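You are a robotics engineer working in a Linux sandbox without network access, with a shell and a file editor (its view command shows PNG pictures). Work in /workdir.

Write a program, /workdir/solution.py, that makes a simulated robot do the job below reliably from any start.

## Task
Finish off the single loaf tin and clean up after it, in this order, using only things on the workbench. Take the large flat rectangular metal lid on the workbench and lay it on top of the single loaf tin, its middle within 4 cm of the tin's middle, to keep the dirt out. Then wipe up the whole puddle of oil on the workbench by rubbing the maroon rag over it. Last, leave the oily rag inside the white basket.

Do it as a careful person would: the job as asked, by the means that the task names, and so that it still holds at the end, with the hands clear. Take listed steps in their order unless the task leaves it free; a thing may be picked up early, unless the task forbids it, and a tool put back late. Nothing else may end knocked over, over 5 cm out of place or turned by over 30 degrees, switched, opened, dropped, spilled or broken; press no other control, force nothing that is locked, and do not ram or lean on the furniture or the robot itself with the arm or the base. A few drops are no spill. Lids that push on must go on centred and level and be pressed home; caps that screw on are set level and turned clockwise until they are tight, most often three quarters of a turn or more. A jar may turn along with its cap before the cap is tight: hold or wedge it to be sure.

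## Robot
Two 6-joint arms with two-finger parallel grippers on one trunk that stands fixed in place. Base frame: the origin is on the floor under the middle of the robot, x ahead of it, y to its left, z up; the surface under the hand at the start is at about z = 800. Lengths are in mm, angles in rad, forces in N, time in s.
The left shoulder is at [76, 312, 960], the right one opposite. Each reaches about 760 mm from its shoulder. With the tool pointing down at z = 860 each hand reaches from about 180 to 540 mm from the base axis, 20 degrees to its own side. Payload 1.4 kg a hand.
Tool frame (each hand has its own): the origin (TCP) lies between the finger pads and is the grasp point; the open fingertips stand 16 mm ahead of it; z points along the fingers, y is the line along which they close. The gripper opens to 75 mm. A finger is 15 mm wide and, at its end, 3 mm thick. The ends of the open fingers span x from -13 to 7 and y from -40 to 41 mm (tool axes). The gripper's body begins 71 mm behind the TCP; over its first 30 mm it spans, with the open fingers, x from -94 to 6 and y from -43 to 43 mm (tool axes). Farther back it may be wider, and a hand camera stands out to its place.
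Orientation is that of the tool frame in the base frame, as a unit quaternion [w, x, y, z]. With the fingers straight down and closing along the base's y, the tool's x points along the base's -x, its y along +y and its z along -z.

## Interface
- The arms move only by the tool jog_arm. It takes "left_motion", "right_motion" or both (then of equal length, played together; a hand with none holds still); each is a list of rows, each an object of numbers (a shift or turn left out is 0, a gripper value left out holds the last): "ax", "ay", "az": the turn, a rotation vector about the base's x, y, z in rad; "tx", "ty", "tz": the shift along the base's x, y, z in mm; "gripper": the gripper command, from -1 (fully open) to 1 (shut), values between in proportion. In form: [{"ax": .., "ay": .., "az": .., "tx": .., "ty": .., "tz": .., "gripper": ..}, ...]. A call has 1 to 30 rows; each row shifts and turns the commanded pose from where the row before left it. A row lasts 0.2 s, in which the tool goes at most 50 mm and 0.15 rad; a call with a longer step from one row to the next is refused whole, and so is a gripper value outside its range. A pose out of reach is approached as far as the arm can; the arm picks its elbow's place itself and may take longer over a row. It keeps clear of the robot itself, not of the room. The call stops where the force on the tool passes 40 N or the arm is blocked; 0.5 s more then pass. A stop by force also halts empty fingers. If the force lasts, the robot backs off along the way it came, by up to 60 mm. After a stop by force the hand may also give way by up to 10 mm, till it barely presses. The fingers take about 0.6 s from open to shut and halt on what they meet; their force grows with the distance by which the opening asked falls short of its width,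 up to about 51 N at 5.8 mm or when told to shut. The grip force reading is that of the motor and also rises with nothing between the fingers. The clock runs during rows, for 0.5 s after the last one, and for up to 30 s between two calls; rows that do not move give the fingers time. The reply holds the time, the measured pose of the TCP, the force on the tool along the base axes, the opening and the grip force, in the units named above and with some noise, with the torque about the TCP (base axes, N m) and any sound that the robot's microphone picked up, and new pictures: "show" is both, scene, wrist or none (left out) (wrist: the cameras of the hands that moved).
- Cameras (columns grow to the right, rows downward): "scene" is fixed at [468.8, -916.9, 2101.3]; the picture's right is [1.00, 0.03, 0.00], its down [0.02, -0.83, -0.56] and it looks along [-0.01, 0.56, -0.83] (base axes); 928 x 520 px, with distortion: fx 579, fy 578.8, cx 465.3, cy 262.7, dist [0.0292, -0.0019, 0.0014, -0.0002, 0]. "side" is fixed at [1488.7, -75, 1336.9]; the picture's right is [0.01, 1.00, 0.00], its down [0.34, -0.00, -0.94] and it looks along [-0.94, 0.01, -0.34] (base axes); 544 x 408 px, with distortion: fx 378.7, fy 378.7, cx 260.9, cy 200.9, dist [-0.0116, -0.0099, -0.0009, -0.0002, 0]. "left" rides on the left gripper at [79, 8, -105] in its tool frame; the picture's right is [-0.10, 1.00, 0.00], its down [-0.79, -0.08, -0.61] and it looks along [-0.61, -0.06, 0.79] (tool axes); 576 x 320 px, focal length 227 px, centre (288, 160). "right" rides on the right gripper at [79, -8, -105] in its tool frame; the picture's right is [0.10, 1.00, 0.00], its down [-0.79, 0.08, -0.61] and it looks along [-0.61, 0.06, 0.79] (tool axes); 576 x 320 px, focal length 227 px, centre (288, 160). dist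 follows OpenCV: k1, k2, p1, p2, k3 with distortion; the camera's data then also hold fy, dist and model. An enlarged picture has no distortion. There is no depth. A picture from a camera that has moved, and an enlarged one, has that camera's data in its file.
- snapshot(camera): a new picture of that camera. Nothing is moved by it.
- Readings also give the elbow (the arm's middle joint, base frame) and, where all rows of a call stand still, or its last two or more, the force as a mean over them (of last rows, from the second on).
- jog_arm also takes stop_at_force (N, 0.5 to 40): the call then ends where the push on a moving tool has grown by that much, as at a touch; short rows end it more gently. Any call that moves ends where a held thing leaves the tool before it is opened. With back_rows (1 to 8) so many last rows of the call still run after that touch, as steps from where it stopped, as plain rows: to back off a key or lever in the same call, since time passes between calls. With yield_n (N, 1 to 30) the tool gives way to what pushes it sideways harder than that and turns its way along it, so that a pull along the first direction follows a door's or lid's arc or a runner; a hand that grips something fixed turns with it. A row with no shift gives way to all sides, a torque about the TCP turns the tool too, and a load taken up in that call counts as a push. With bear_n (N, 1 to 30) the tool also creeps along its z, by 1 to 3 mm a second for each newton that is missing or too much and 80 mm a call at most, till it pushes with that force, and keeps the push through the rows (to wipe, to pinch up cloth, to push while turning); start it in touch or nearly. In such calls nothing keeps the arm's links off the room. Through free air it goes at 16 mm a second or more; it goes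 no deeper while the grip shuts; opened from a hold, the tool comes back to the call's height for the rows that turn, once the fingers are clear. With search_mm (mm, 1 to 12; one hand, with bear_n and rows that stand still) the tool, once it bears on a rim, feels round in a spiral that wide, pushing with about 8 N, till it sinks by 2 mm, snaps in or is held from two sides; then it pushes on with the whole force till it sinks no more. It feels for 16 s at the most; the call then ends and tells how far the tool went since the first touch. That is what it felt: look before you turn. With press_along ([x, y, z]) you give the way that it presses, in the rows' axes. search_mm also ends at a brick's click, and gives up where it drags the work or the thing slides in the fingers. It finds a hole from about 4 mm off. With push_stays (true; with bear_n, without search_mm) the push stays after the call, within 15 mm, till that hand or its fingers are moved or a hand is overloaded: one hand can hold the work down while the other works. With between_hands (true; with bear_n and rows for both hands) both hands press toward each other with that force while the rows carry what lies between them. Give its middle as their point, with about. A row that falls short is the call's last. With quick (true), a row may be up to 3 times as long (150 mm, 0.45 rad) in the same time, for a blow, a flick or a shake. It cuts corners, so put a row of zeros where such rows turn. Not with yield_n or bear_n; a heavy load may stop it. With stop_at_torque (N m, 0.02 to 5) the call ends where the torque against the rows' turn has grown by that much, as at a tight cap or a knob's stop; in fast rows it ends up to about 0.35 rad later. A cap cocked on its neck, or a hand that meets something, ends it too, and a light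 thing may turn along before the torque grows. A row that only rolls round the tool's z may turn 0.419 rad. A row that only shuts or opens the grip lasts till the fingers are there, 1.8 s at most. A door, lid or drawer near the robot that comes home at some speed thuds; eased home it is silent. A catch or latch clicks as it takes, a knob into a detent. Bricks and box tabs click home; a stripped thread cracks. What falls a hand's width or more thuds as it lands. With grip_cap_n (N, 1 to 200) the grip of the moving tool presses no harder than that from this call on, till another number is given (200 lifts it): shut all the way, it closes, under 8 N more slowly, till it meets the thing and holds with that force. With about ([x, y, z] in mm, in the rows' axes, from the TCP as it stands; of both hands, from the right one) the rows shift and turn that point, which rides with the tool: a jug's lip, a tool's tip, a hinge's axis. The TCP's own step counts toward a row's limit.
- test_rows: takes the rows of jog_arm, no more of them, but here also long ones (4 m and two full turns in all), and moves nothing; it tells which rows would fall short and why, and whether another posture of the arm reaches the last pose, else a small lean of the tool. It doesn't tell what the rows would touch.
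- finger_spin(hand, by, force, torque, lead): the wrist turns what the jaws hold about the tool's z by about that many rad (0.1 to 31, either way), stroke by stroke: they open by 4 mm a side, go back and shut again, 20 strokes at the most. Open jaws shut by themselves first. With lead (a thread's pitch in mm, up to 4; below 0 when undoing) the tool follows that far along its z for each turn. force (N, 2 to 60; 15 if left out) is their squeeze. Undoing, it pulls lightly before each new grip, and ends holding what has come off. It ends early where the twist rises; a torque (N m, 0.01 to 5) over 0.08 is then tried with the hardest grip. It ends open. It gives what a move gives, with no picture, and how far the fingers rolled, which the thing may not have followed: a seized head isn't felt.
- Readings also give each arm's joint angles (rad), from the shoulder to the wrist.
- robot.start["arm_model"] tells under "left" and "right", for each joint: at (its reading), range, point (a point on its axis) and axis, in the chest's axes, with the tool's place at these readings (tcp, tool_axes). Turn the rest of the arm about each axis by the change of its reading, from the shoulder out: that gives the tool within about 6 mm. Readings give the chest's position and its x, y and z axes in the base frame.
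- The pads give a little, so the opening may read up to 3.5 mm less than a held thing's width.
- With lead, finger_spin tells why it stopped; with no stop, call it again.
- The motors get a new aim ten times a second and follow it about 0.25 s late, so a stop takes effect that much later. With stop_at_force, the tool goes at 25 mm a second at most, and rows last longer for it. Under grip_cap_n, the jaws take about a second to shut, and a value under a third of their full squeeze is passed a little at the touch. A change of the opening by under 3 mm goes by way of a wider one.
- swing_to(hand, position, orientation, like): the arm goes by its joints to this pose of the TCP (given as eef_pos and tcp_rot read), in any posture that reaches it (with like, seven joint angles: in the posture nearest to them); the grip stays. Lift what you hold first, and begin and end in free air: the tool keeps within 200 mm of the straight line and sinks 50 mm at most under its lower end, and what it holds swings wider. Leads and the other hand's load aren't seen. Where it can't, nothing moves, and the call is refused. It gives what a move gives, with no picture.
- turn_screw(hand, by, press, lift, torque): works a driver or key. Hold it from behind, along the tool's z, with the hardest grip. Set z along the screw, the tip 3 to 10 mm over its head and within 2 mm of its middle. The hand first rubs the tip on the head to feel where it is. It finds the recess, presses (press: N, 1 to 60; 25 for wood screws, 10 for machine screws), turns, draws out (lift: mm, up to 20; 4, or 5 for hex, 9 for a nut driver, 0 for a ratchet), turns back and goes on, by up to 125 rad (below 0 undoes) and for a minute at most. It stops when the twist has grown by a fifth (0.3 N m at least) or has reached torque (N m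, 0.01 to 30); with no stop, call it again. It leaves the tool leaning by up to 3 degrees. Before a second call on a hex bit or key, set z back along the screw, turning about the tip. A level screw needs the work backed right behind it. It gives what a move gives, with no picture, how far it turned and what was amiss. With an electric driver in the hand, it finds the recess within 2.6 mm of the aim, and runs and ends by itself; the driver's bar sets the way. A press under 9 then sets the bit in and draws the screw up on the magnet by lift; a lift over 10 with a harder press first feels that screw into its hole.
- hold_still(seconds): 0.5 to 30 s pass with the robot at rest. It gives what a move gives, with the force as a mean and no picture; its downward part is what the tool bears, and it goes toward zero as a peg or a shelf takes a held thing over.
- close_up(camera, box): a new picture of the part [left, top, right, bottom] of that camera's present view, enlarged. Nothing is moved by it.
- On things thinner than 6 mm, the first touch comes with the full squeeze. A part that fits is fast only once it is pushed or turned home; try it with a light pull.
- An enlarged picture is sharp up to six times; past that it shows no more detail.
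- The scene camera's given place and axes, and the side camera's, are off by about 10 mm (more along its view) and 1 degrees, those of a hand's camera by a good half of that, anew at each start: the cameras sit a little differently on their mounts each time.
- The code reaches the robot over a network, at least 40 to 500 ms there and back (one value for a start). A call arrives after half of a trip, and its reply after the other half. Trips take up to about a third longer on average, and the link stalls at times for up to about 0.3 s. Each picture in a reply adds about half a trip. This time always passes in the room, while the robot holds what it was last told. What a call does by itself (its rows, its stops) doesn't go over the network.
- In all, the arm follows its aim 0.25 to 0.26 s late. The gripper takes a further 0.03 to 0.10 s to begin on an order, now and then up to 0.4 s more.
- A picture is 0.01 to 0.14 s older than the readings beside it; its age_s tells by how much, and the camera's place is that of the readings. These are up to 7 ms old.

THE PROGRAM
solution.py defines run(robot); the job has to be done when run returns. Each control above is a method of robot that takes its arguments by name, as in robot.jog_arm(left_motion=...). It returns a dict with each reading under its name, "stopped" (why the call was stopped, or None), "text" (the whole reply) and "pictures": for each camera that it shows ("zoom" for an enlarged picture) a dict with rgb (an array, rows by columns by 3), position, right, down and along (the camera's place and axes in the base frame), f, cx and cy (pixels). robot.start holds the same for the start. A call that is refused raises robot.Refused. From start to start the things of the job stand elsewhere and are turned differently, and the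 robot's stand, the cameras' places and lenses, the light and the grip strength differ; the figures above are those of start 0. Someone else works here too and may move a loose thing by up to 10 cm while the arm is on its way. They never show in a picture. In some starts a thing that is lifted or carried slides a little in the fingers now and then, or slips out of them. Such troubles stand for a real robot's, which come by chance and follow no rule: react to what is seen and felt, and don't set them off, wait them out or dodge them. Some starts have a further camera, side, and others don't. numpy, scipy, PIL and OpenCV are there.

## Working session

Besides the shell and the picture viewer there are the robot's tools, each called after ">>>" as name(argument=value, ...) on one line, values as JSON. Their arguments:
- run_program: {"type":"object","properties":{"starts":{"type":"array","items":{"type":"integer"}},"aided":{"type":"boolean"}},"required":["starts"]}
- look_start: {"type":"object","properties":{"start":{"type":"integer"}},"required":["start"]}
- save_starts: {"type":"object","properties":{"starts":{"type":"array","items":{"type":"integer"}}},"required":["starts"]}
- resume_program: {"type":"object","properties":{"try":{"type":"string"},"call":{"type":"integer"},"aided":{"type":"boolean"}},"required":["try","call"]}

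Start 0 reads:
t: 0.0
left_eef_pos: [320.3, 542.5, 894.3]
left_tcp_rot: [0.001, -0.002, 1.0, 0.006]
left_force: [0.5, 0.1, -0.1]
left_moment: [0.0, -0.01, -0.01]
left_finger_gap: 75.0
left_finger_force: 0.1
left_joint angles: [-0.668, 0.48, 0.0, 1.569, 1.084, 1.58, -0.665]
left_elbow: [171.0, 388.1, 1193.9]
right_eef_pos: [399.5, -301.9, 886.0]
right_tcp_rot: [0.006, 0.0, 1.0, -0.003]
right_force: [0.6, 0.5, 0.5]
right_moment: [0.0, -0.04, 0.0]
right_finger_gap: 75.0
right_finger_force: 0.1
right_joint angles: [-0.003, 0.464, 0.0, 1.625, 1.038, 1.576, -0.003]
right_elbow: [198.0, -300.0, 1195.9]
chest position: [0.1, 0.2, 960.0]
chest axes: [[1.0, 0.0, 0.0], [0.0, 1.0, 0.0], [0.0, 0.0, 1.0]]
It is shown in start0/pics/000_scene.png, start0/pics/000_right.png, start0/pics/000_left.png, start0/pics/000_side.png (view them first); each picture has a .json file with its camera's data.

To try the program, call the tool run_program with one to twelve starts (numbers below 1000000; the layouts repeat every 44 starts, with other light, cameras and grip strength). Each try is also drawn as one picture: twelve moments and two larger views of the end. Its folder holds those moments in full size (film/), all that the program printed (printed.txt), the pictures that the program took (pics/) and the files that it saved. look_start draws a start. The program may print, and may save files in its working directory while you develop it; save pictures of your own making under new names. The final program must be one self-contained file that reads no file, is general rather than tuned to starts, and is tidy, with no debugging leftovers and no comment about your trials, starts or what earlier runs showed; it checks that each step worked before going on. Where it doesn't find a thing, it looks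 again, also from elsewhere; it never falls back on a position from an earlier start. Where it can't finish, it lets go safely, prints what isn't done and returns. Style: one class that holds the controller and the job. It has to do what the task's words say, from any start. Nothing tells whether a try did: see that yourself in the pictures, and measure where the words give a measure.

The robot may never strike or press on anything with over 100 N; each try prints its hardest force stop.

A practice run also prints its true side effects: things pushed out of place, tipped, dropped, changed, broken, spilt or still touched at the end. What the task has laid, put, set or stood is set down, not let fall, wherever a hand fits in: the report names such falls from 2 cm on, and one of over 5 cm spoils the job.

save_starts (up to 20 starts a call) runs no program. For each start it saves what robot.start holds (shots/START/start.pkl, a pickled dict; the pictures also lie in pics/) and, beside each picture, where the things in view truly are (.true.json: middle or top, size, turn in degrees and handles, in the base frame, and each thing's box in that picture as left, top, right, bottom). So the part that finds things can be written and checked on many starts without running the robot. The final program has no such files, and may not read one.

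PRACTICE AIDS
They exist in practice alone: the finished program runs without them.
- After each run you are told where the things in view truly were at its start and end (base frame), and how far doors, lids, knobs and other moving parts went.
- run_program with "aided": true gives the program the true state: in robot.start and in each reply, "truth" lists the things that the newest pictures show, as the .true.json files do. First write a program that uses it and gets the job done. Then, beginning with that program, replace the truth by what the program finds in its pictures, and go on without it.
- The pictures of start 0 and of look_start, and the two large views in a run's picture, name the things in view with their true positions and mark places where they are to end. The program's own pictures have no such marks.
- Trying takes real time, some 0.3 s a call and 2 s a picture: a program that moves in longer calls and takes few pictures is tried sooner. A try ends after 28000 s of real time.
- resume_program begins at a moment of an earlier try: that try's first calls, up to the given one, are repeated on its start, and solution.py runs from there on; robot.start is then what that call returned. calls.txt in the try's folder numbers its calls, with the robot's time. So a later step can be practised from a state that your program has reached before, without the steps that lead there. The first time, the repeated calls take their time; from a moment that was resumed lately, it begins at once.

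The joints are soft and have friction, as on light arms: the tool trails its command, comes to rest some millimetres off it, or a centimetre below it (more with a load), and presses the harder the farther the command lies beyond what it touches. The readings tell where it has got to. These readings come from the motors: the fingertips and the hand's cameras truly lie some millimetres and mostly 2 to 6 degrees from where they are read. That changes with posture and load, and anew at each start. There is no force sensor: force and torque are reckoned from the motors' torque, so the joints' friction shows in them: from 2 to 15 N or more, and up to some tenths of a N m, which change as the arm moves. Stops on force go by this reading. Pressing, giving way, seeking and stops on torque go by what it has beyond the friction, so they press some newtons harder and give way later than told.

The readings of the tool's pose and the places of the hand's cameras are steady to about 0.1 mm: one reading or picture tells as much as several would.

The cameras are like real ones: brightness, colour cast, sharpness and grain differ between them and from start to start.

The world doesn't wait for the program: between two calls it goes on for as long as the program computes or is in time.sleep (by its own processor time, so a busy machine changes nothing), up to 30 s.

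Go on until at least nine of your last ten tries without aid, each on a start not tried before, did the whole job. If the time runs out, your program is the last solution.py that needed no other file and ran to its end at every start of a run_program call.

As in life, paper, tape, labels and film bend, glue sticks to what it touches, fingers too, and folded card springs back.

```bash
cd /workdir; ls -laR . | head -50; cat start0/pics/*.json; nproc; free -g; python3 -c "import cv2, scipy, numpy; print(cv2.__version__, scipy.__version__, numpy.__version__)"
```

```text
.:
total 16
drwxr-xr-x  4 agent agent 4096 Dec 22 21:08 .
drwxr-xr-x 22 root  root  4096 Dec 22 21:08 ..
drwxr-xr-x  2 agent agent 4096 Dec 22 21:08 pics
drwxr-xr-x  3 agent agent 4096 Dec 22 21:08 start0

./pics:
total 8
drwxr-xr-x 2 agent agent 4096 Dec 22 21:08 .
drwxr-xr-x 4 agent agent 4096 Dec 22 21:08 ..

./start0:
total 12
drwxr-xr-x 3 agent agent 4096 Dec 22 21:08 .
drwxr-xr-x 4 agent agent 4096 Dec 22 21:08 ..
drwxr-xr-x 2 agent agent 4096 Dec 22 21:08 pics

./start0/pics:
total 1336
drwxr-xr-x 2 agent agent   4096 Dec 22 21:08 .
drwxr-xr-x 3 agent agent   4096 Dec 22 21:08 ..
-rw-r--r-- 1 agent agent    197 Jan  1  1970 000_left.json
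-rw-r--r-- 1 agent agent 227573 Jan  1  1970 000_left.png
-rw-r--r-- 1 agent agent    195 Jan  1  1970 000_right.json
-rw-r--r-- 1 agent agent 266254 Jan  1  1970 000_right.png
-rw-r--r-- 1 agent agent    275 Jan  1  1970 000_scene.json
-rw-r--r-- 1 agent agent 584533 Jan  1  1970 000_scene.png
-rw-r--r-- 1 agent agent    276 Jan  1  1970 000_side.json
-rw-r--r-- 1 agent agent 257111 Jan  1  1970 000_side.png
{"position": [240.0, 547.6, 1000.2], "right": [0.0933, 0.9956, 0.0126], "down": [0.7863, -0.0815, 0.6124], "along": [0.6107, -0.0472, -0.7904], "f": 226.8, "cx": 288.0, "cy": 160.0, "age_s": 0.042}{"position": [318.7, -309.2, 990.5], "right": [-0.0982, 0.9952, -0.0058], "down": [0.7788, 0.0805, 0.622], "along": [0.6194, 0.0566, -0.783], "f": 226.8, "cx": 288.0, "cy": 160.0, "age_s": 0.027}{"position": [468.8, -916.9, 2101.3], "right": [0.9997, 0.0262, 0.0], "down": [0.0218, -0.8313, -0.5554], "along": [-0.0146, 0.5552, -0.8316], "f": 579.0, "cx": 465.3, "cy": 262.7, "fy": 578.8, "dist": [0.0292, -0.0019, 0.0014, -0.0002, 0], "model": "radial", "age_s": 0.029}{"position": [1488.7, -75.0, 1336.9], "right": [0.014, 0.9999, 0.0], "down": [0.3431, -0.0048, -0.9393], "along": [-0.9392, 0.0132, -0.3431], "f": 378.7, "cx": 260.9, "cy": 200.9, "fy": 378.7, "dist": [-0.0116, -0.0099, -0.0009, -0.0002, 0], "model": "radial", "age_s": 0.028}2
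               total        used        free      shared  buff/cache   available
Mem:               3           0           3           0           0           3
Swap:              0           0           0
4.12.0 1.16.1 2.3.5
```

View /workdir/start0/pics/000_scene.png

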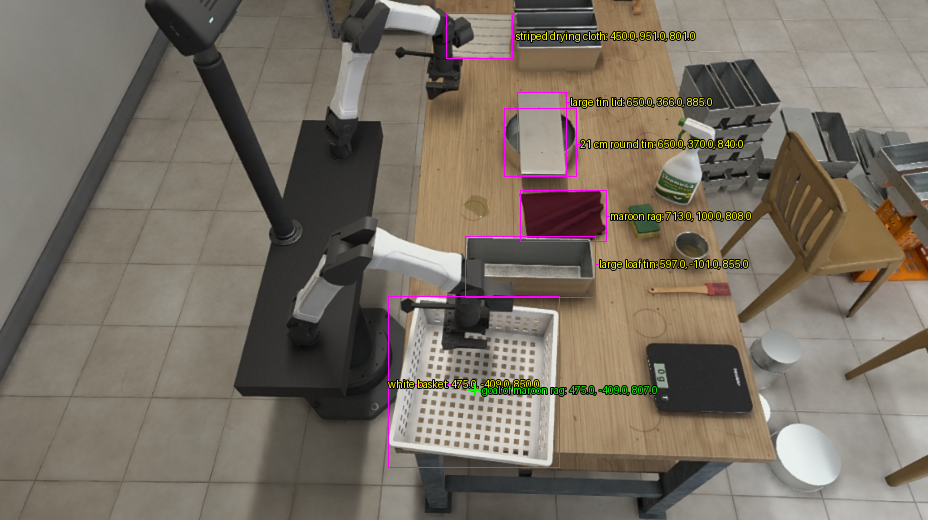

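View /workdir/start0/pics/000_right.png

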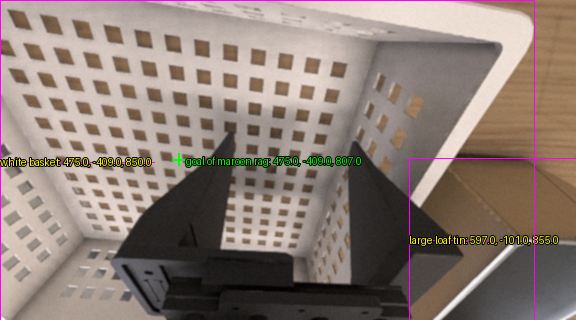

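View /workdir/start0/pics/000_left.png

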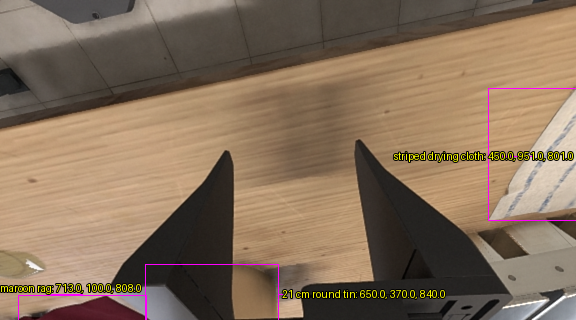

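View /workdir/start0/pics/000_side.png

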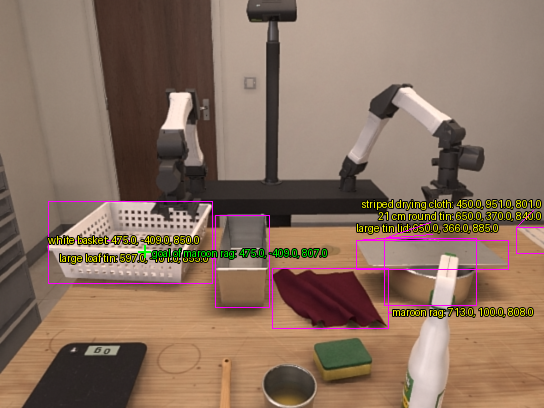

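>>> save_starts(starts=[0,1,2,3,4,5,6,7,8,9,10,11,12,13,14,15,16,17,18,19])

```text
shots/0: start.pkl, pics/000_scene.true.json, pics/000_right.true.json, pics/000_left.true.json, pics/000_side.true.json
shots/1: start.pkl, pics/000_scene.true.json, pics/000_right.true.json, pics/000_left.true.json, pics/000_side.true.json
shots/2: start.pkl, pics/000_scene.true.json, pics/000_right.true.json, pics/000_left.true.json, pics/000_side.true.json
shots/3: start.pkl, pics/000_scene.true.json, pics/000_right.true.json, pics/000_left.true.json, pics/000_side.true.json
shots/4: start.pkl, pics/000_scene.true.json, pics/000_right.true.json, pics/000_left.true.json, pics/000_side.true.json
shots/5: start.pkl, pics/000_scene.true.json, pics/000_right.true.json, pics/000_left.true.json, pics/000_side.true.json
shots/6: start.pkl, pics/000_scene.true.json, pics/000_right.true.json, pics/000_left.true.json, pics/000_side.true.json
shots/7: start.pkl, pics/000_scene.true.json, pics/000_right.true.json, pics/000_left.true.json, pics/000_side.true.json
shots/8: start.pkl, pics/000_scene.true.json, pics/000_right.true.json, pics/000_left.true.json, pics/000_side.true.json
shots/9: start.pkl, pics/000_scene.true.json, pics/000_right.true.json, pics/000_left.true.json, pics/000_side.true.json
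shots/10: start.pkl, pics/000_scene.true.json, pics/000_right.true.json, pics/000_left.true.json, pics/000_side.true.json
shots/11: start.pkl, pics/000_scene.true.json, pics/000_right.true.json, pics/000_left.true.json, pics/000_side.true.json
shots/12: start.pkl, pics/000_scene.true.json, pics/000_right.true.json, pics/000_left.true.json, pics/000_side.true.json
shots/13: start.pkl, pics/000_scene.true.json, pics/000_right.true.json, pics/000_left.true.json, pics/000_side.true.json
shots/14: start.pkl, pics/000_scene.true.json, pics/000_right.true.json, pics/000_left.true.json, pics/000_side.true.json
start 15: the simulator could not run this start; take another
shots/16: start.pkl, pics/000_scene.true.json, pics/000_right.true.json, pics/000_left.true.json, pics/000_side.true.json
shots/17: start.pkl, pics/000_scene.true.json, pics/000_right.true.json, pics/000_left.true.json, pics/000_side.true.json
shots/18: start.pkl, pics/000_scene.true.json, pics/000_right.true.json, pics/000_left.true.json, pics/000_side.true.json
start 19: the simulator could not run this start; take another
```

```bash
cd /workdir; ls shots/0 shots/0/pics; cat shots/0/pics/000_scene.true.json; echo; python3 -c "
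import pickle
s=pickle.load(open('shots/0/start.pkl','rb'))
for k,v in s.items():
    if k=='pictures':
        for c,p in v.items(): print(c,{a:(b if a!='rgb' else b.shape) for a,b in p.items()})
    else: print(k,':',v)
"
```

```text
shots/0:
pics
start.pkl

shots/0/pics:
000_left.json
000_left.png
000_left.true.json
000_right.json
000_right.png
000_right.true.json
000_scene.json
000_scene.png
000_scene.true.json
000_side.json
000_side.png
000_side.true.json
{"time_s": 0.0, "things": [{"name": "large tin lid", "centre": [650.0, 366.0, 885.0], "size": [128.0, 336.0, 10.0], "yaw": 0.0, "tilt": 0, "foot_top_z": [880.0, 890.0], "box": [517, 92, 566, 175]}, {"name": "large loaf tin", "centre": [597.0, -101.0, 855.0], "size": [120.0, 318.0, 110.0], "yaw": 89.0, "tilt": 0, "foot_top_z": [800.0, 910.0], "box": [465, 236, 595, 297]}, {"name": "maroon rag", "centre": [713.0, 100.0, 808.0], "corners": [[818.0, 52.0, 800.0], [824.0, 214.0, 802.0], [589.0, 197.0, 800.0], [606.0, -28.0, 803.0]], "top_z": 829.0, "own_corners": [[589.0, 197.0, 800.0], [606.0, -28.0, 803.0], [818.0, 52.0, 800.0], [824.0, 214.0, 802.0]], "lies_open": 0.77, "box": [520, 190, 606, 241]}, {"name": "white basket", "centre": [475.0, -409.0, 850.0], "size": [360.0, 340.0, 100.0], "yaw": -96.0, "tilt": 0, "foot_top_z": [800.0, 900.0], "box": [388, 296, 559, 467]}, {"name": "21 cm round tin", "centre": [650.0, 370.0, 840.0], "size": [210.0, 210.0, 80.0], "yaw": -90.0, "tilt": 0, "foot_top_z": [800.0, 880.0], "box": [504, 108, 576, 176]}, {"name": "striped drying cloth", "centre": [450.0, 951.0, 801.0], "corners": [[581.0, 1070.0, 803.0], [330.0, 1083.0, 801.0], [316.0, 835.0, 803.0], [570.0, 821.0, 801.0]], "top_z": 806.0, "own_corners": [[330.0, 1083.0, 801.0], [316.0, 835.0, 803.0], [570.0, 821.0, 801.0], [581.0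, 1070.0, 803.0]], "lies_open": 0.97, "box": [446, 13, 512, 58]}]}
stopped : None
text : t: 0.0
left_eef_pos: [320.3, 542.5, 894.3]
left_tcp_rot: [0.001, -0.002, 1.0, 0.006]
left_force: [0.5, 0.1, -0.1]
left_moment: [0.0, -0.01, -0.01]
left_finger_gap: 75.0
left_finger_force: 0.1
left_joint angles: [-0.668, 0.48, 0.0, 1.569, 1.084, 1.58, -0.665]
left_elbow: [171.0, 388.1, 1193.9]
right_eef_pos: [399.5, -301.9, 886.0]
right_tcp_rot: [0.006, 0.0, 1.0, -0.003]
right_force: [0.6, 0.5, 0.5]
right_moment: [0.0, -0.04, 0.0]
right_finger_gap: 75.0
right_finger_force: 0.1
right_joint angles: [-0.003, 0.464, 0.0, 1.625, 1.038, 1.576, -0.003]
right_elbow: [198.0, -300.0, 1195.9]
chest position: [0.1, 0.2, 960.0]
chest axes: [[1.0, 0.0, 0.0], [0.0, 1.0, 0.0], [0.0, 0.0, 1.0]]
t : 0.0
left_eef_pos : [320.3, 542.5, 894.3]
left_tcp_rot : [0.001, -0.002, 1.0, 0.006]
left_force : [0.5, 0.1, -0.1]
left_moment : [0.0, -0.01, -0.01]
left_finger_gap : 75.0
left_finger_force : 0.1
left_joint angles : [-0.668, 0.48, 0.0, 1.569, 1.084, 1.58, -0.665]
left_elbow : [171.0, 388.1, 1193.9]
right_eef_pos : [399.5, -301.9, 886.0]
right_tcp_rot : [0.006, 0.0, 1.0, -0.003]
right_force : [0.6, 0.5, 0.5]
right_moment : [0.0, -0.04, 0.0]
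right_finger_gap : 75.0
right_finger_force : 0.1
right_joint angles : [-0.003, 0.464, 0.0, 1.625, 1.038, 1.576, -0.003]
right_elbow : [198.0, -300.0, 1195.9]
chest position : [0.1, 0.2, 960.0]
chest axes : [[1.0, 0.0, 0.0], [0.0, 1.0, 0.0], [0.0, 0.0, 1.0]]
scene {'position': array([ 468.8, -916.9, 2101.3]), 'right': array([0.9997, 0.0262, 0.    ]), 'down': array([ 0.0218, -0.8313, -0.5554]), 'along': array([-0.0146,  0.5552, -0.8316]), 'f': 579.0, 'cx': 465.3, 'cy': 262.7, 'fy': 578.8, 'dist': array([ 0.0292, -0.0019,  0.0014, -0.0002,  0.    ]), 'model': 'radial', 'age_s': 0.029, 'rgb': (520, 928, 3)}
right {'position': array([ 318.7, -309.2,  990.5]), 'right': array([-0.0982,  0.9952, -0.0058]), 'down': array([0.7788, 0.0805, 0.622 ]), 'along': array([ 0.6194,  0.0566, -0.783 ]), 'f': 226.8, 'cx': 288.0, 'cy': 160.0, 'age_s': 0.027, 'rgb': (320, 576, 3)}
left {'position': array([ 240. ,  547.6, 1000.2]), 'right': array([0.0933, 0.9956, 0.0126]), 'down': array([ 0.7863, -0.0815,  0.6124]), 'along': array([ 0.6107, -0.0472, -0.7904]), 'f': 226.8, 'cx': 288.0, 'cy': 160.0, 'age_s': 0.042, 'rgb': (320, 576, 3)}
side {'position': array([1488.7,  -75. , 1336.9]), 'right': array([0.014 , 0.9999, 0.    ]), 'down': array([ 0.3431, -0.0048, -0.9393]), 'along': array([-0.9392,  0.0132, -0.3431]), 'f': 378.7, 'cx': 260.9, 'cy': 200.9, 'fy': 378.7, 'dist': array([-0.0116, -0.0099, -0.0009, -0.0002,  0.    ]), 'model': 'radial', 'age_s': 0.028, 'rgb': (408, 544, 3)}
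arm_model : {'left': {'at': [-0.66898, 0.47979, 0.0, 1.56905, 1.08367, 1.57987, -0.66497], 'range': [[-2.58309, 3.01942], [-1.53589, 2.05949], [0.0, 0.0], [0.03491, 3.05433], [-1.53589, 1.53589], [0.03491, 3.10669], [-2.05949, 2.05949]], 'point': [[60.0, 300.0, -40.9], [75.7, 312.4, 0.0], [75.7, 312.4, 0.0], [171.3, 388.0, 234.2], [363.6, 540.0, 174.7], [395.1, 565.0, 101.1], [364.2, 540.9, 65.4]], 'axis': [[0.0, 0.0, -1.0], [-0.6202, 0.7844, 0.0], [0.0, 0.0, 0.0], [-0.6202, 0.7844, 0.0], [-0.6202, 0.7844, 0.0], [0.7844, 0.6202, 0.009], [-0.0015, -0.0126, 0.9999]], 'slides': [False, False, False, False, False, False, False], 'tcp': [320.3, 542.4, -65.6], 'tool_axes': [[-1.0, -0.0042, -0.0015], [-0.0042, 0.9999, 0.0126], [0.0015, 0.0126, -0.9999]]}, 'right': {'at': [-0.00297, 0.46391, 0.0, 1.6256, 1.03934, 1.57533, -0.00367], 'range': [[-2.58309, 3.01942], [-1.53589, 2.05949], [0.0, 0.0], [0.03491, 3.05433], [-1.53589, 1.53589], [0.03491, 3.10669], [-2.05949, 2.05949]], 'point': [[60.0, -300.0, -40.9], [80.0, -300.0, 0.0], [80.0, -300.0, 0.0], [198.1, -300.4, 236.1], [440.7, -301.1, 166.8], [481.1, -301.2, 93.3], [442.1, -301.3, 57.5]], 'axis': [[0.0, 0.0, 1.0], [0.003, 1.0, 0.0], [0.0, 0.0, 0.0], [0.003, 1.0, 0.0], [0.003, 1.0, 0.0], [-0.9999, 0.003, -0.0128], [0.0128, -0.0047, -0.9999]], 'slides': [False, False, False, False, False, False, False], 'tcp': [399.7, -301.9, -74.1], 'tool_axes': [[-0.9999, -0.0007, -0.0128], [-0.0007, 1.0, -0.0047], [0.0128, -0.0047, -0.9999]]}}
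```

>>> save_starts(starts=[20,21,22,23,24,25,26,27,28,29,30,31,32])

```text
shots/20: start.pkl, pics/000_scene.true.json, pics/000_right.true.json, pics/000_left.true.json, pics/000_side.true.json
shots/21: start.pkl, pics/000_scene.true.json, pics/000_right.true.json, pics/000_left.true.json, pics/000_side.true.json
shots/22: start.pkl, pics/000_scene.true.json, pics/000_right.true.json, pics/000_left.true.json, pics/000_side.true.json
shots/23: start.pkl, pics/000_scene.true.json, pics/000_right.true.json, pics/000_left.true.json, pics/000_side.true.json
shots/24: start.pkl, pics/000_scene.true.json, pics/000_right.true.json, pics/000_left.true.json, pics/000_side.true.json
shots/25: start.pkl, pics/000_scene.true.json, pics/000_right.true.json, pics/000_left.true.json, pics/000_side.true.json
shots/26: start.pkl, pics/000_scene.true.json, pics/000_right.true.json, pics/000_left.true.json, pics/000_side.true.json
shots/27: start.pkl, pics/000_scene.true.json, pics/000_right.true.json, pics/000_left.true.json, pics/000_side.true.json
shots/28: start.pkl, pics/000_scene.true.json, pics/000_right.true.json, pics/000_left.true.json, pics/000_side.true.json
shots/29: start.pkl, pics/000_scene.true.json, pics/000_right.true.json, pics/000_left.true.json, pics/000_side.true.json
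shots/30: start.pkl, pics/000_scene.true.json, pics/000_right.true.json, pics/000_left.true.json, pics/000_side.true.json
shots/31: start.pkl, pics/000_scene.true.json, pics/000_right.true.json, pics/000_left.true.json, pics/000_side.true.json
shots/32: start.pkl, pics/000_scene.true.json, pics/000_right.true.json, pics/000_left.true.json, pics/000_side.true.json
```

```bash
cd /workdir; cat > ov.py <<'E'
import pickle,json,glob,os,numpy as np,cv2,sys
S=sorted(int(os.path.basename(p)) for p in glob.glob('shots/*') if os.path.exists(p+'/start.pkl'))
ims=[]
for n in S:
    s=pickle.load(open(f'shots/{n}/start.pkl','rb'))
    T={}
    for f in glob.glob(f'shots/{n}/pics/*.true.json'):
        for t in json.load(open(f))['things']: T[t['name']]=t
    print(n,'side' in s['pictures'],s['pictures']['scene']['position'],s['pictures']['scene']['along'],s['pictures']['scene']['f'],s['left_eef_pos'],s['right_eef_pos'],s['chest position'])
    for k,t in T.items(): print('    ',k,t['centre'],t.get('size'),t.get('yaw'),t.get('foot_top_z'),t.get('top_z',''))
    im=s['pictures']['scene']['rgb'][:,:,::-1].copy()
    cv2.putText(im,str(n),(10,40),0,1.2,(0,0,255),2)
    ims.append(im)
os.makedirs('v',exist_ok=True)
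while len(ims)%6: ims.append(ims[0]*0)
for i in range(0,len(ims),6):
    cv2.imwrite(f'v/ov{i//6}.png',np.vstack([np.hstack(ims[i+j:i+j+2]) for j in (0,2,4)]))
E
python3 ov.py
```

```text
0 True [ 468.8 -916.9 2101.3] [-0.0146  0.5552 -0.8316] 579.0 [320.3, 542.5, 894.3] [399.5, -301.9, 886.0] [0.1, 0.2, 960.0]
     large tin lid [650.0, 366.0, 885.0] [128.0, 336.0, 10.0] 0.0 [880.0, 890.0] 
     large loaf tin [597.0, -101.0, 855.0] [120.0, 318.0, 110.0] 89.0 [800.0, 910.0] 
     maroon rag [713.0, 100.0, 808.0] None None None 829.0
     white basket [475.0, -409.0, 850.0] [360.0, 340.0, 100.0] -96.0 [800.0, 900.0] 
     21 cm round tin [650.0, 370.0, 840.0] [210.0, 210.0, 80.0] -90.0 [800.0, 880.0] 
     striped drying cloth [450.0, 951.0, 801.0] None None None 806.0
1 True [1189.2 -612.5 1580.2] [-0.5772  0.4631 -0.6726] 565.6 [396.9, 300.8, 885.3] [305.7, -298.5, 884.4] [0.2, 0.0, 960.1]
     large tin lid [700.0, 366.0, 885.0] [128.0, 336.0, 10.0] 0.0 [880.0, 890.0] 
     large loaf tin [676.0, -99.0, 855.0] [120.0, 318.0, 110.0] -90.0 [800.0, 910.0] 
     maroon rag [763.0, 100.0, 808.0] None None None 829.0
     white basket [573.0, -393.0, 850.0] [360.0, 340.0, 100.0] 2.0 [800.0, 900.0] 
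     21 cm round tin [700.0, 370.0, 840.0] [210.0, 210.0, 80.0] -90.0 [800.0, 880.0] 
2 True [ 271.3 -721.4 1807.9] [ 0.1902  0.5782 -0.7934] 511.3 [322.1, 545.3, 888.2] [398.4, -302.4, 884.8] [0.1, -0.1, 960.1]
     large tin lid [550.0, 366.0, 885.0] [128.0, 336.0, 10.0] 0.0 [880.0, 890.0] 
     large loaf tin [547.0, -120.0, 855.0] [120.0, 318.0, 110.0] -90.0 [800.0, 910.0] 
     maroon rag [613.0, 100.0, 808.0] None None None 829.0
     white basket [480.0, -397.0, 850.0] [360.0, 340.0, 100.0] -5.0 [800.0, 900.0] 
     21 cm round tin [550.0, 370.0, 840.0] [210.0, 210.0, 80.0] -90.0 [800.0, 880.0] 
     striped drying cloth [350.0, 951.0, 801.0] None None None 806.0
     kitchen scale tare button [804.0, -425.0, 819.0] None None None 
3 True [-114.7  541.4 1720. ] [ 0.5463 -0.4216 -0.7238] 486.5 [303.9, 557.9, 887.3] [306.9, -301.3, 884.4] [-0.2, 0.3, 959.9]
     large tin lid [650.0, 416.0, 885.0] [128.0, 336.0, 10.0] 0.0 [880.0, 890.0] 
     large loaf tin [641.0, -85.0, 855.0] [120.0, 318.0, 110.0] 88.0 [800.0, 910.0] 
     maroon rag [713.0, 150.0, 808.0] None None None 829.0
     white basket [608.0, -356.0, 850.0] [360.0, 340.0, 100.0] -178.0 [800.0, 900.0] 
     21 cm round tin [650.0, 420.0, 840.0] [210.0, 210.0, 80.0] -90.0 [800.0, 880.0] 
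4 True [1135.7 -423.  1770.7] [-0.5115  0.294  -0.8074] 548.2 [322.2, 541.4, 887.7] [307.2, -302.6, 884.7] [0.0, -0.0, 959.9]
     large tin lid [650.0, 366.0, 885.0] [128.0, 336.0, 10.0] 0.0 [880.0, 890.0] 
     large loaf tin [527.0, -120.0, 855.0] [120.0, 318.0, 110.0] -90.0 [800.0, 910.0] 
     maroon rag [713.0, 100.0, 808.0] None None None 829.0
     white basket [573.0, -408.0, 850.0] [360.0, 340.0, 100.0] -178.0 [800.0, 900.0] 
     21 cm round tin [650.0, 370.0, 840.0] [210.0, 210.0, 80.0] -90.0 [800.0, 880.0] 
     striped drying cloth [450.0, 951.0, 801.0] None None None 806.0
5 True [  60.   693.2 1615.6] [ 0.4695 -0.5606 -0.6821] 426.1 [324.6, 539.6, 886.2] [396.1, -297.1, 884.3] [0.1, 0.0, 960.0]
     large tin lid [700.0, 366.0, 885.0] [128.0, 336.0, 10.0] 0.0 [880.0, 890.0] 
     large loaf tin [766.0, -120.0, 855.0] [120.0, 318.0, 110.0] -90.0 [800.0, 910.0] 
     maroon rag [763.0, 100.0, 808.0] None None None 829.0
     white basket [661.0, -405.0, 850.0] [360.0, 340.0, 100.0] -85.0 [800.0, 900.0] 
     21 cm round tin [700.0, 370.0, 840.0] [210.0, 210.0, 80.0] -90.0 [800.0, 880.0] 
6 True [  94.3  532.7 1864.4] [ 0.3342 -0.4291 -0.8391] 442.5 [322.2, 542.3, 887.3] [378.4, -406.0, 884.5] [-0.0, 0.0, 959.9]
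     large tin lid [550.0, 366.0, 885.0] [128.0, 336.0, 10.0] 0.0 [880.0, 890.0] 
     large loaf tin [620.0, -120.0, 855.0] [120.0, 318.0, 110.0] -90.0 [800.0, 910.0] 
     maroon rag [613.0, 100.0, 808.0] None None None 829.0
     white basket [517.0, -411.0, 850.0] [360.0, 340.0, 100.0] 9.0 [800.0, 900.0] 
     21 cm round tin [550.0, 370.0, 840.0] [210.0, 210.0, 80.0] -90.0 [800.0, 880.0] 
     striped drying cloth [350.0, 951.0, 801.0] None None None 806.0
     kitchen scale tare button [804.0, -425.0, 819.0] None None None 
7 True [ 140.4 -776.4 1610.7] [ 0.415   0.6467 -0.64  ] 592.1 [319.8, 544.1, 885.9] [303.1, -300.1, 884.4] [0.0, -0.1, 960.0]
     large tin lid [650.0, 366.0, 885.0] [128.0, 336.0, 10.0] 0.0 [880.0, 890.0] 
     large loaf tin [627.0, -120.0, 855.0] [120.0, 318.0, 110.0] -90.0 [800.0, 910.0] 
     maroon rag [713.0, 100.0, 808.0] None None None 829.0
     white basket [547.0, -375.0, 850.0] [360.0, 340.0, 100.0] -90.0 [800.0, 900.0] 
     21 cm round tin [650.0, 370.0, 840.0] [210.0, 210.0, 80.0] -90.0 [800.0, 880.0] 
     striped drying cloth [450.0, 951.0, 801.0] None None None 806.0
8 True [ 532.   711.2 1796.9] [ 0.0171 -0.6053 -0.7958] 419.8 [397.5, 303.0, 885.4] [394.3, -299.3, 884.8] [-0.1, 0.1, 960.1]
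     large tin lid [700.0, 366.0, 885.0] [128.0, 336.0, 10.0] 0.0 [880.0, 890.0] 
     large loaf tin [772.0, -120.0, 855.0] [120.0, 318.0, 110.0] -90.0 [800.0, 910.0] 
     maroon rag [763.0, 100.0, 808.0] None None None 829.0
     white basket [701.0, -406.0, 850.0] [360.0, 340.0, 100.0] -87.0 [800.0, 900.0] 
     21 cm round tin [700.0, 370.0, 840.0] [210.0, 210.0, 80.0] -90.0 [800.0, 880.0] 
9 True [ 217.2 -837.7 1611.8] [ 0.3876  0.6731 -0.6298] 595.0 [321.8, 541.5, 891.6] [306.8, -300.5, 884.6] [-0.2, -0.0, 959.9]
     large tin lid [700.0, 366.0, 885.0] [128.0, 336.0, 10.0] 0.0 [880.0, 890.0] 
     large loaf tin [695.0, -105.0, 855.0] [120.0, 318.0, 110.0] 85.0 [800.0, 910.0] 
     maroon rag [763.0, 100.0, 808.0] None None None 829.0
     white basket [603.0, -408.0, 850.0] [360.0, 340.0, 100.0] -90.0 [800.0, 900.0] 
     21 cm round tin [700.0, 370.0, 840.0] [210.0, 210.0, 80.0] -90.0 [800.0, 880.0] 
     striped drying cloth [500.0, 951.0, 801.0] None None None 806.0
10 True [ 157.6  790.7 1596.2] [ 0.3575 -0.6574 -0.6634] 429.1 [321.5, 542.6, 887.6] [397.4, -300.5, 884.4] [-0.1, -0.2, 960.0]
     large tin lid [650.0, 366.0, 885.0] [128.0, 336.0, 10.0] 0.0 [880.0, 890.0] 
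     large loaf tin [713.0, -120.0, 855.0] [120.0, 318.0, 110.0] -90.0 [800.0, 910.0] 
     maroon rag [713.0, 100.0, 808.0] None None None 829.0
     white basket [634.0, -390.0, 850.0] [360.0, 340.0, 100.0] -178.0 [800.0, 900.0] 
     21 cm round tin [650.0, 370.0, 840.0] [210.0, 210.0, 80.0] -90.0 [800.0, 880.0] 
     striped drying cloth [450.0, 951.0, 801.0] None None None 806.0
11 True [1190.7  374.1 1697. ] [-0.6511 -0.3581 -0.6692] 604.2 [397.1, 303.2, 885.4] [397.5, -301.2, 884.5] [0.1, 0.1, 959.9]
     large tin lid [650.0, 366.0, 885.0] [128.0, 336.0, 10.0] 0.0 [880.0, 890.0] 
     large loaf tin [685.0, -107.0, 855.0] [120.0, 318.0, 110.0] 92.0 [800.0, 910.0] 
     maroon rag [713.0, 100.0, 808.0] None None None 829.0
     white basket [497.0, -388.0, 850.0] [360.0, 340.0, 100.0] -85.0 [800.0, 900.0] 
     21 cm round tin [650.0, 370.0, 840.0] [210.0, 210.0, 80.0] -90.0 [800.0, 880.0] 
12 True [ 156.8  491.1 1798.1] [ 0.4008 -0.4693 -0.7869] 566.6 [399.3, 302.4, 885.6] [379.1, -407.3, 885.2] [0.0, -0.1, 959.8]
     large tin lid [700.0, 316.0, 885.0] [128.0, 336.0, 10.0] 0.0 [880.0, 890.0] 
     large loaf tin [560.0, -170.0, 855.0] [120.0, 318.0, 110.0] -90.0 [800.0, 910.0] 
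     maroon rag [763.0, 50.0, 808.0] None None None 829.0
     white basket [480.0, -425.0, 850.0] [360.0, 340.0, 100.0] -90.0 [800.0, 900.0] 
     21 cm round tin [700.0, 320.0, 840.0] [210.0, 210.0, 80.0] -90.0 [800.0, 880.0] 
13 True [ 962.9  765.9 1570.9] [-0.3632 -0.7129 -0.5999] 525.0 [398.4, 298.7, 885.3] [397.5, -299.8, 884.2] [0.0, 0.0, 960.2]
     large tin lid [650.0, 316.0, 885.0] [128.0, 336.0, 10.0] 0.0 [880.0, 890.0] 
     large loaf tin [664.0, -153.0, 855.0] [120.0, 318.0, 110.0] 91.0 [800.0, 910.0] 
     maroon rag [713.0, 50.0, 808.0] None None None 829.0
     white basket [659.0, -445.0, 850.0] [360.0, 340.0, 100.0] 172.0 [800.0, 900.0] 
     21 cm round tin [650.0, 320.0, 840.0] [210.0, 210.0, 80.0] -90.0 [800.0, 880.0] 
14 True [1377.5  217.  1648.3] [-0.7703 -0.1995 -0.6056] 659.2 [302.3, 559.7, 887.5] [398.1, -301.0, 884.4] [-0.0, 0.1, 960.1]
     large tin lid [650.0, 416.0, 885.0] [128.0, 336.0, 10.0] 0.0 [880.0, 890.0] 
     large loaf tin [709.0, -70.0, 855.0] [120.0, 318.0, 110.0] -90.0 [800.0, 910.0] 
     maroon rag [713.0, 150.0, 808.0] None None None 829.0
     white basket [627.0, -348.0, 850.0] [360.0, 340.0, 100.0] 92.0 [800.0, 900.0] 
     21 cm round tin [650.0, 420.0, 840.0] [210.0, 210.0, 80.0] -90.0 [800.0, 880.0] 
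16 True [1187.2  213.3 1739.2] [-0.6901 -0.2377 -0.6836] 681.4 [319.7, 545.0, 888.3] [397.9, -302.0, 884.8] [0.1, -0.1, 960.3]
     large tin lid [550.0, 366.0, 885.0] [128.0, 336.0, 10.0] 0.0 [880.0, 890.0] 
     large loaf tin [546.0, -120.0, 855.0] [120.0, 318.0, 110.0] -90.0 [800.0, 910.0] 
     maroon rag [613.0, 100.0, 808.0] None None None 829.0
     white basket [544.0, -387.0, 850.0] [360.0, 340.0, 100.0] 0.0 [800.0, 900.0] 
     21 cm round tin [550.0, 370.0, 840.0] [210.0, 210.0, 80.0] -90.0 [800.0, 880.0] 
     striped drying cloth [350.0, 951.0, 801.0] None None None 806.0
     kitchen scale tare button [804.0, -425.0, 819.0] None None None 
17 True [1375.8   19.4 1646.8] [-0.7924 -0.0873 -0.6037] 653.6 [321.5, 542.7, 887.4] [306.1, -302.1, 884.5] [-0.0, -0.1, 960.0]
     large tin lid [600.0, 366.0, 885.0] [128.0, 336.0, 10.0] 0.0 [880.0, 890.0] 
     large loaf tin [624.0, -120.0, 855.0] [120.0, 318.0, 110.0] -90.0 [800.0, 910.0] 
     maroon rag [663.0, 100.0, 808.0] None None None 829.0
     white basket [615.0, -389.0, 850.0] [360.0, 340.0, 100.0] -85.0 [800.0, 900.0] 
     21 cm round tin [600.0, 370.0, 840.0] [210.0, 210.0, 80.0] -90.0 [800.0, 880.0] 
     striped drying cloth [400.0, 951.0, 801.0] None None None 806.0
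18 True [1503.1   -2.  1537. ] [-0.8502 -0.072  -0.5214] 645.7 [323.3, 539.8, 887.6] [306.6, -302.1, 884.9] [-0.0, 0.0, 959.9]
     large tin lid [650.0, 366.0, 885.0] [128.0, 336.0, 10.0] 0.0 [880.0, 890.0] 
     large loaf tin [745.0, -120.0, 855.0] [120.0, 318.0, 110.0] -90.0 [800.0, 910.0] 
     maroon rag [713.0, 100.0, 808.0] None None None 829.0
     white basket [631.0, -406.0, 850.0] [360.0, 340.0, 100.0] 7.0 [800.0, 900.0] 
     21 cm round tin [650.0, 370.0, 840.0] [210.0, 210.0, 80.0] -90.0 [800.0, 880.0] 
     striped drying cloth [450.0, 951.0, 801.0] None None None 806.0
20 True [1255.5  -13.6 1695.5] [-0.7465 -0.0327 -0.6645] 667.5 [320.4, 543.3, 887.0] [394.3, -298.0, 884.3] [-0.0, 0.1, 960.0]
     large tin lid [600.0, 366.0, 885.0] [128.0, 336.0, 10.0] 0.0 [880.0, 890.0] 
     large loaf tin [562.0, -120.0, 855.0] [120.0, 318.0, 110.0] -90.0 [800.0, 910.0] 
     maroon rag [663.0, 100.0, 808.0] None None None 829.0
     white basket [503.0, -386.0, 850.0] [360.0, 340.0, 100.0] 176.0 [800.0, 900.0] 
     21 cm round tin [600.0, 370.0, 840.0] [210.0, 210.0, 80.0] -90.0 [800.0, 880.0] 
     striped drying cloth [400.0, 951.0, 801.0] None None None 806.0
21 True [ 940.6  597.6 1743.7] [-0.3749 -0.5342 -0.7577] 458.0 [322.1, 542.5, 888.2] [397.1, -299.5, 885.2] [-0.1, -0.2, 959.9]
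     large tin lid [650.0, 366.0, 885.0] [128.0, 336.0, 10.0] 0.0 [880.0, 890.0] 
     large loaf tin [492.0, -120.0, 855.0] [120.0, 318.0, 110.0] -90.0 [800.0, 910.0] 
     maroon rag [713.0, 100.0, 808.0] None None None 829.0
     white basket [528.0, -394.0, 850.0] [360.0, 340.0, 100.0] 172.0 [800.0, 900.0] 
     21 cm round tin [650.0, 370.0, 840.0] [210.0, 210.0, 80.0] -90.0 [800.0, 880.0] 
     striped drying cloth [450.0, 951.0, 801.0] None None None 806.0
22 True [1168.4 -172.2 1768.2] [-0.6506  0.0915 -0.7539] 692.6 [320.1, 543.8, 888.8] [399.1, -299.9, 885.5] [-0.1, -0.0, 960.0]
     large tin lid [550.0, 366.0, 885.0] [128.0, 336.0, 10.0] 0.0 [880.0, 890.0] 
     large loaf tin [556.0, -120.0, 855.0] [120.0, 318.0, 110.0] -90.0 [800.0, 910.0] 
     maroon rag [613.0, 100.0, 808.0] None None None 829.0
     white basket [501.0, -395.0, 850.0] [360.0, 340.0, 100.0] 85.0 [800.0, 900.0] 
     21 cm round tin [550.0, 370.0, 840.0] [210.0, 210.0, 80.0] -90.0 [800.0, 880.0] 
     striped drying cloth [350.0, 951.0, 801.0] None None None 806.0
     kitchen scale tare button [804.0, -425.0, 819.0] None None None 
23 True [1178.4   76.2 1909.7] [-0.5683 -0.1393 -0.811 ] 687.3 [323.1, 540.7, 887.6] [398.3, -302.9, 884.5] [-0.0, 0.1, 959.9]
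     large tin lid [650.0, 366.0, 885.0] [128.0, 336.0, 10.0] 0.0 [880.0, 890.0] 
     large loaf tin [672.0, -120.0, 855.0] [120.0, 318.0, 110.0] -90.0 [800.0, 910.0] 
     maroon rag [713.0, 100.0, 808.0] None None None 829.0
     white basket [658.0, -414.0, 850.0] [360.0, 340.0, 100.0] 173.0 [800.0, 900.0] 
     21 cm round tin [650.0, 370.0, 840.0] [210.0, 210.0, 80.0] -90.0 [800.0, 880.0] 
     striped drying cloth [450.0, 951.0, 801.0] None None None 806.0
24 True [1263.9  456.7 1572. ] [-0.7162 -0.4191 -0.558 ] 651.8 [323.4, 541.7, 887.8] [399.1, -300.2, 884.9] [0.2, -0.2, 960.0]
     large tin lid [650.0, 366.0, 885.0] [128.0, 336.0, 10.0] 0.0 [880.0, 890.0] 
     large loaf tin [657.0, -120.0, 855.0] [120.0, 318.0, 110.0] -90.0 [800.0, 910.0] 
     maroon rag [713.0, 100.0, 808.0] None None None 829.0
     white basket [495.0, -408.0, 850.0] [360.0, 340.0, 100.0] 88.0 [800.0, 900.0] 
     21 cm round tin [650.0, 370.0, 840.0] [210.0, 210.0, 80.0] -90.0 [800.0, 880.0] 
     striped drying cloth [450.0, 951.0, 801.0] None None None 806.0
25 True [1272.6 -138.2 1722.9] [-0.7108  0.0576 -0.701 ] 686.8 [321.5, 541.8, 887.8] [398.3, -300.4, 885.1] [-0.2, 0.0, 960.0]
     large tin lid [600.0, 366.0, 885.0] [128.0, 336.0, 10.0] 0.0 [880.0, 890.0] 
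     large loaf tin [635.0, -109.0, 855.0] [120.0, 318.0, 110.0] 87.0 [800.0, 910.0] 
     maroon rag [663.0, 100.0, 808.0] None None None 829.0
     white basket [523.0, -398.0, 850.0] [360.0, 340.0, 100.0] -82.0 [800.0, 900.0] 
     21 cm round tin [600.0, 370.0, 840.0] [210.0, 210.0, 80.0] -90.0 [800.0, 880.0] 
     striped drying cloth [400.0, 951.0, 801.0] None None None 806.0
26 True [ 157.7  637.1 1812.7] [ 0.3099 -0.4866 -0.8168] 413.6 [302.7, 560.5, 887.9] [306.5, -301.4, 884.5] [0.1, 0.1, 960.1]
     large tin lid [650.0, 416.0, 885.0] [128.0, 336.0, 10.0] 0.0 [880.0, 890.0] 
     large loaf tin [625.0, -63.0, 855.0] [120.0, 318.0, 110.0] 93.0 [800.0, 910.0] 
     maroon rag [713.0, 150.0, 808.0] None None None 829.0
     white basket [579.0, -367.0, 850.0] [360.0, 340.0, 100.0] 90.0 [800.0, 900.0] 
     21 cm round tin [650.0, 420.0, 840.0] [210.0, 210.0, 80.0] -90.0 [800.0, 880.0] 
27 True [1273.4  352.4 1676.5] [-0.6562 -0.3963 -0.6421] 690.1 [401.0, 301.0, 895.6] [397.5, -302.5, 884.1] [-0.2, 0.0, 960.0]
     large tin lid [650.0, 316.0, 885.0] [128.0, 336.0, 10.0] 0.0 [880.0, 890.0] 
     large loaf tin [693.0, -160.0, 855.0] [120.0, 318.0, 110.0] 93.0 [800.0, 910.0] 
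     maroon rag [713.0, 50.0, 808.0] None None None 829.0
     white basket [659.0, -440.0, 850.0] [360.0, 340.0, 100.0] -89.0 [800.0, 900.0] 
     21 cm round tin [650.0, 320.0, 840.0] [210.0, 210.0, 80.0] -90.0 [800.0, 880.0] 
28 True [1237.7 -452.3 1540. ] [-0.7292  0.3127 -0.6087] 679.8 [397.4, 299.6, 886.3] [380.2, -408.1, 886.1] [0.0, 0.2, 960.0]
     large tin lid [600.0, 316.0, 885.0] [128.0, 336.0, 10.0] 0.0 [880.0, 890.0] 
     large loaf tin [462.0, -170.0, 855.0] [120.0, 318.0, 110.0] -90.0 [800.0, 910.0] 
     maroon rag [663.0, 50.0, 808.0] None None None 829.0
     white basket [474.0, -426.0, 850.0] [360.0, 340.0, 100.0] 4.0 [800.0, 900.0] 
     21 cm round tin [600.0, 320.0, 840.0] [210.0, 210.0, 80.0] -90.0 [800.0, 880.0] 
29 True [1793.  -108.8 1691.9] [-0.8642  0.0265 -0.5024] 692.6 [325.0, 538.9, 886.9] [397.6, -299.8, 884.4] [-0.1, 0.0, 960.0]
     large tin lid [650.0, 366.0, 885.0] [128.0, 336.0, 10.0] 0.0 [880.0, 890.0] 
     large loaf tin [682.0, -145.0, 855.0] [120.0, 318.0, 110.0] 88.0 [800.0, 910.0] 
     maroon rag [713.0, 100.0, 808.0] None None None 829.0
     white basket [649.0, -404.0, 850.0] [360.0, 340.0, 100.0] -3.0 [800.0, 900.0] 
     21 cm round tin [650.0, 370.0, 840.0] [210.0, 210.0, 80.0] -90.0 [800.0, 880.0] 
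     striped drying cloth [450.0, 951.0, 801.0] None None None 806.0
30 True [ 312.5 -566.  1835.9] [ 0.2371  0.4861 -0.8411] 488.2 [322.4, 546.1, 885.6] [398.2, -301.0, 884.5] [-0.2, -0.0, 960.2]
     large tin lid [700.0, 366.0, 885.0] [128.0, 336.0, 10.0] 0.0 [880.0, 890.0] 
     large loaf tin [582.0, -120.0, 855.0] [120.0, 318.0, 110.0] -90.0 [800.0, 910.0] 
     maroon rag [763.0, 100.0, 808.0] None None None 829.0
     white basket [494.0, -365.0, 850.0] [360.0, 340.0, 100.0] 180.0 [800.0, 900.0] 
     21 cm round tin [700.0, 370.0, 840.0] [210.0, 210.0, 80.0] -90.0 [800.0, 880.0] 
31 True [ 439.6 -869.4 1788.6] [-0.0369  0.5366 -0.8431] 424.6 [397.8, 298.6, 884.9] [484.9, -198.3, 876.9] [0.0, 0.1, 959.9]
     large tin lid [650.0, 166.0, 885.0] [128.0, 336.0, 10.0] 0.0 [880.0, 890.0] 
     large loaf tin [489.0, -320.0, 855.0] [120.0, 318.0, 110.0] -90.0 [800.0, 910.0] 
     maroon rag [713.0, -100.0, 808.0] None None None 829.0
     white basket [409.0, -575.0, 850.0] [360.0, 340.0, 100.0] -90.0 [800.0, 900.0] 
     21 cm round tin [650.0, 170.0, 840.0] [210.0, 210.0, 80.0] -90.0 [800.0, 880.0] 
32 True [1375.8  162.5 1525.6] [-0.8398 -0.1374 -0.5253] 633.9 [299.1, 563.4, 888.0] [398.2, -300.7, 884.2] [0.2, 0.0, 960.1]
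     large tin lid [650.0, 416.0, 885.0] [128.0, 336.0, 10.0] 0.0 [880.0, 890.0] 
     large loaf tin [491.0, -70.0, 855.0] [120.0, 318.0, 110.0] -90.0 [800.0, 910.0] 
     maroon rag [713.0, 150.0, 808.0] None None None 829.0
     white basket [486.0, -347.0, 850.0] [360.0, 340.0, 100.0] 173.0 [800.0, 900.0] 
     21 cm round tin [650.0, 420.0, 840.0] [210.0, 210.0, 80.0] -90.0 [800.0, 880.0] 
```

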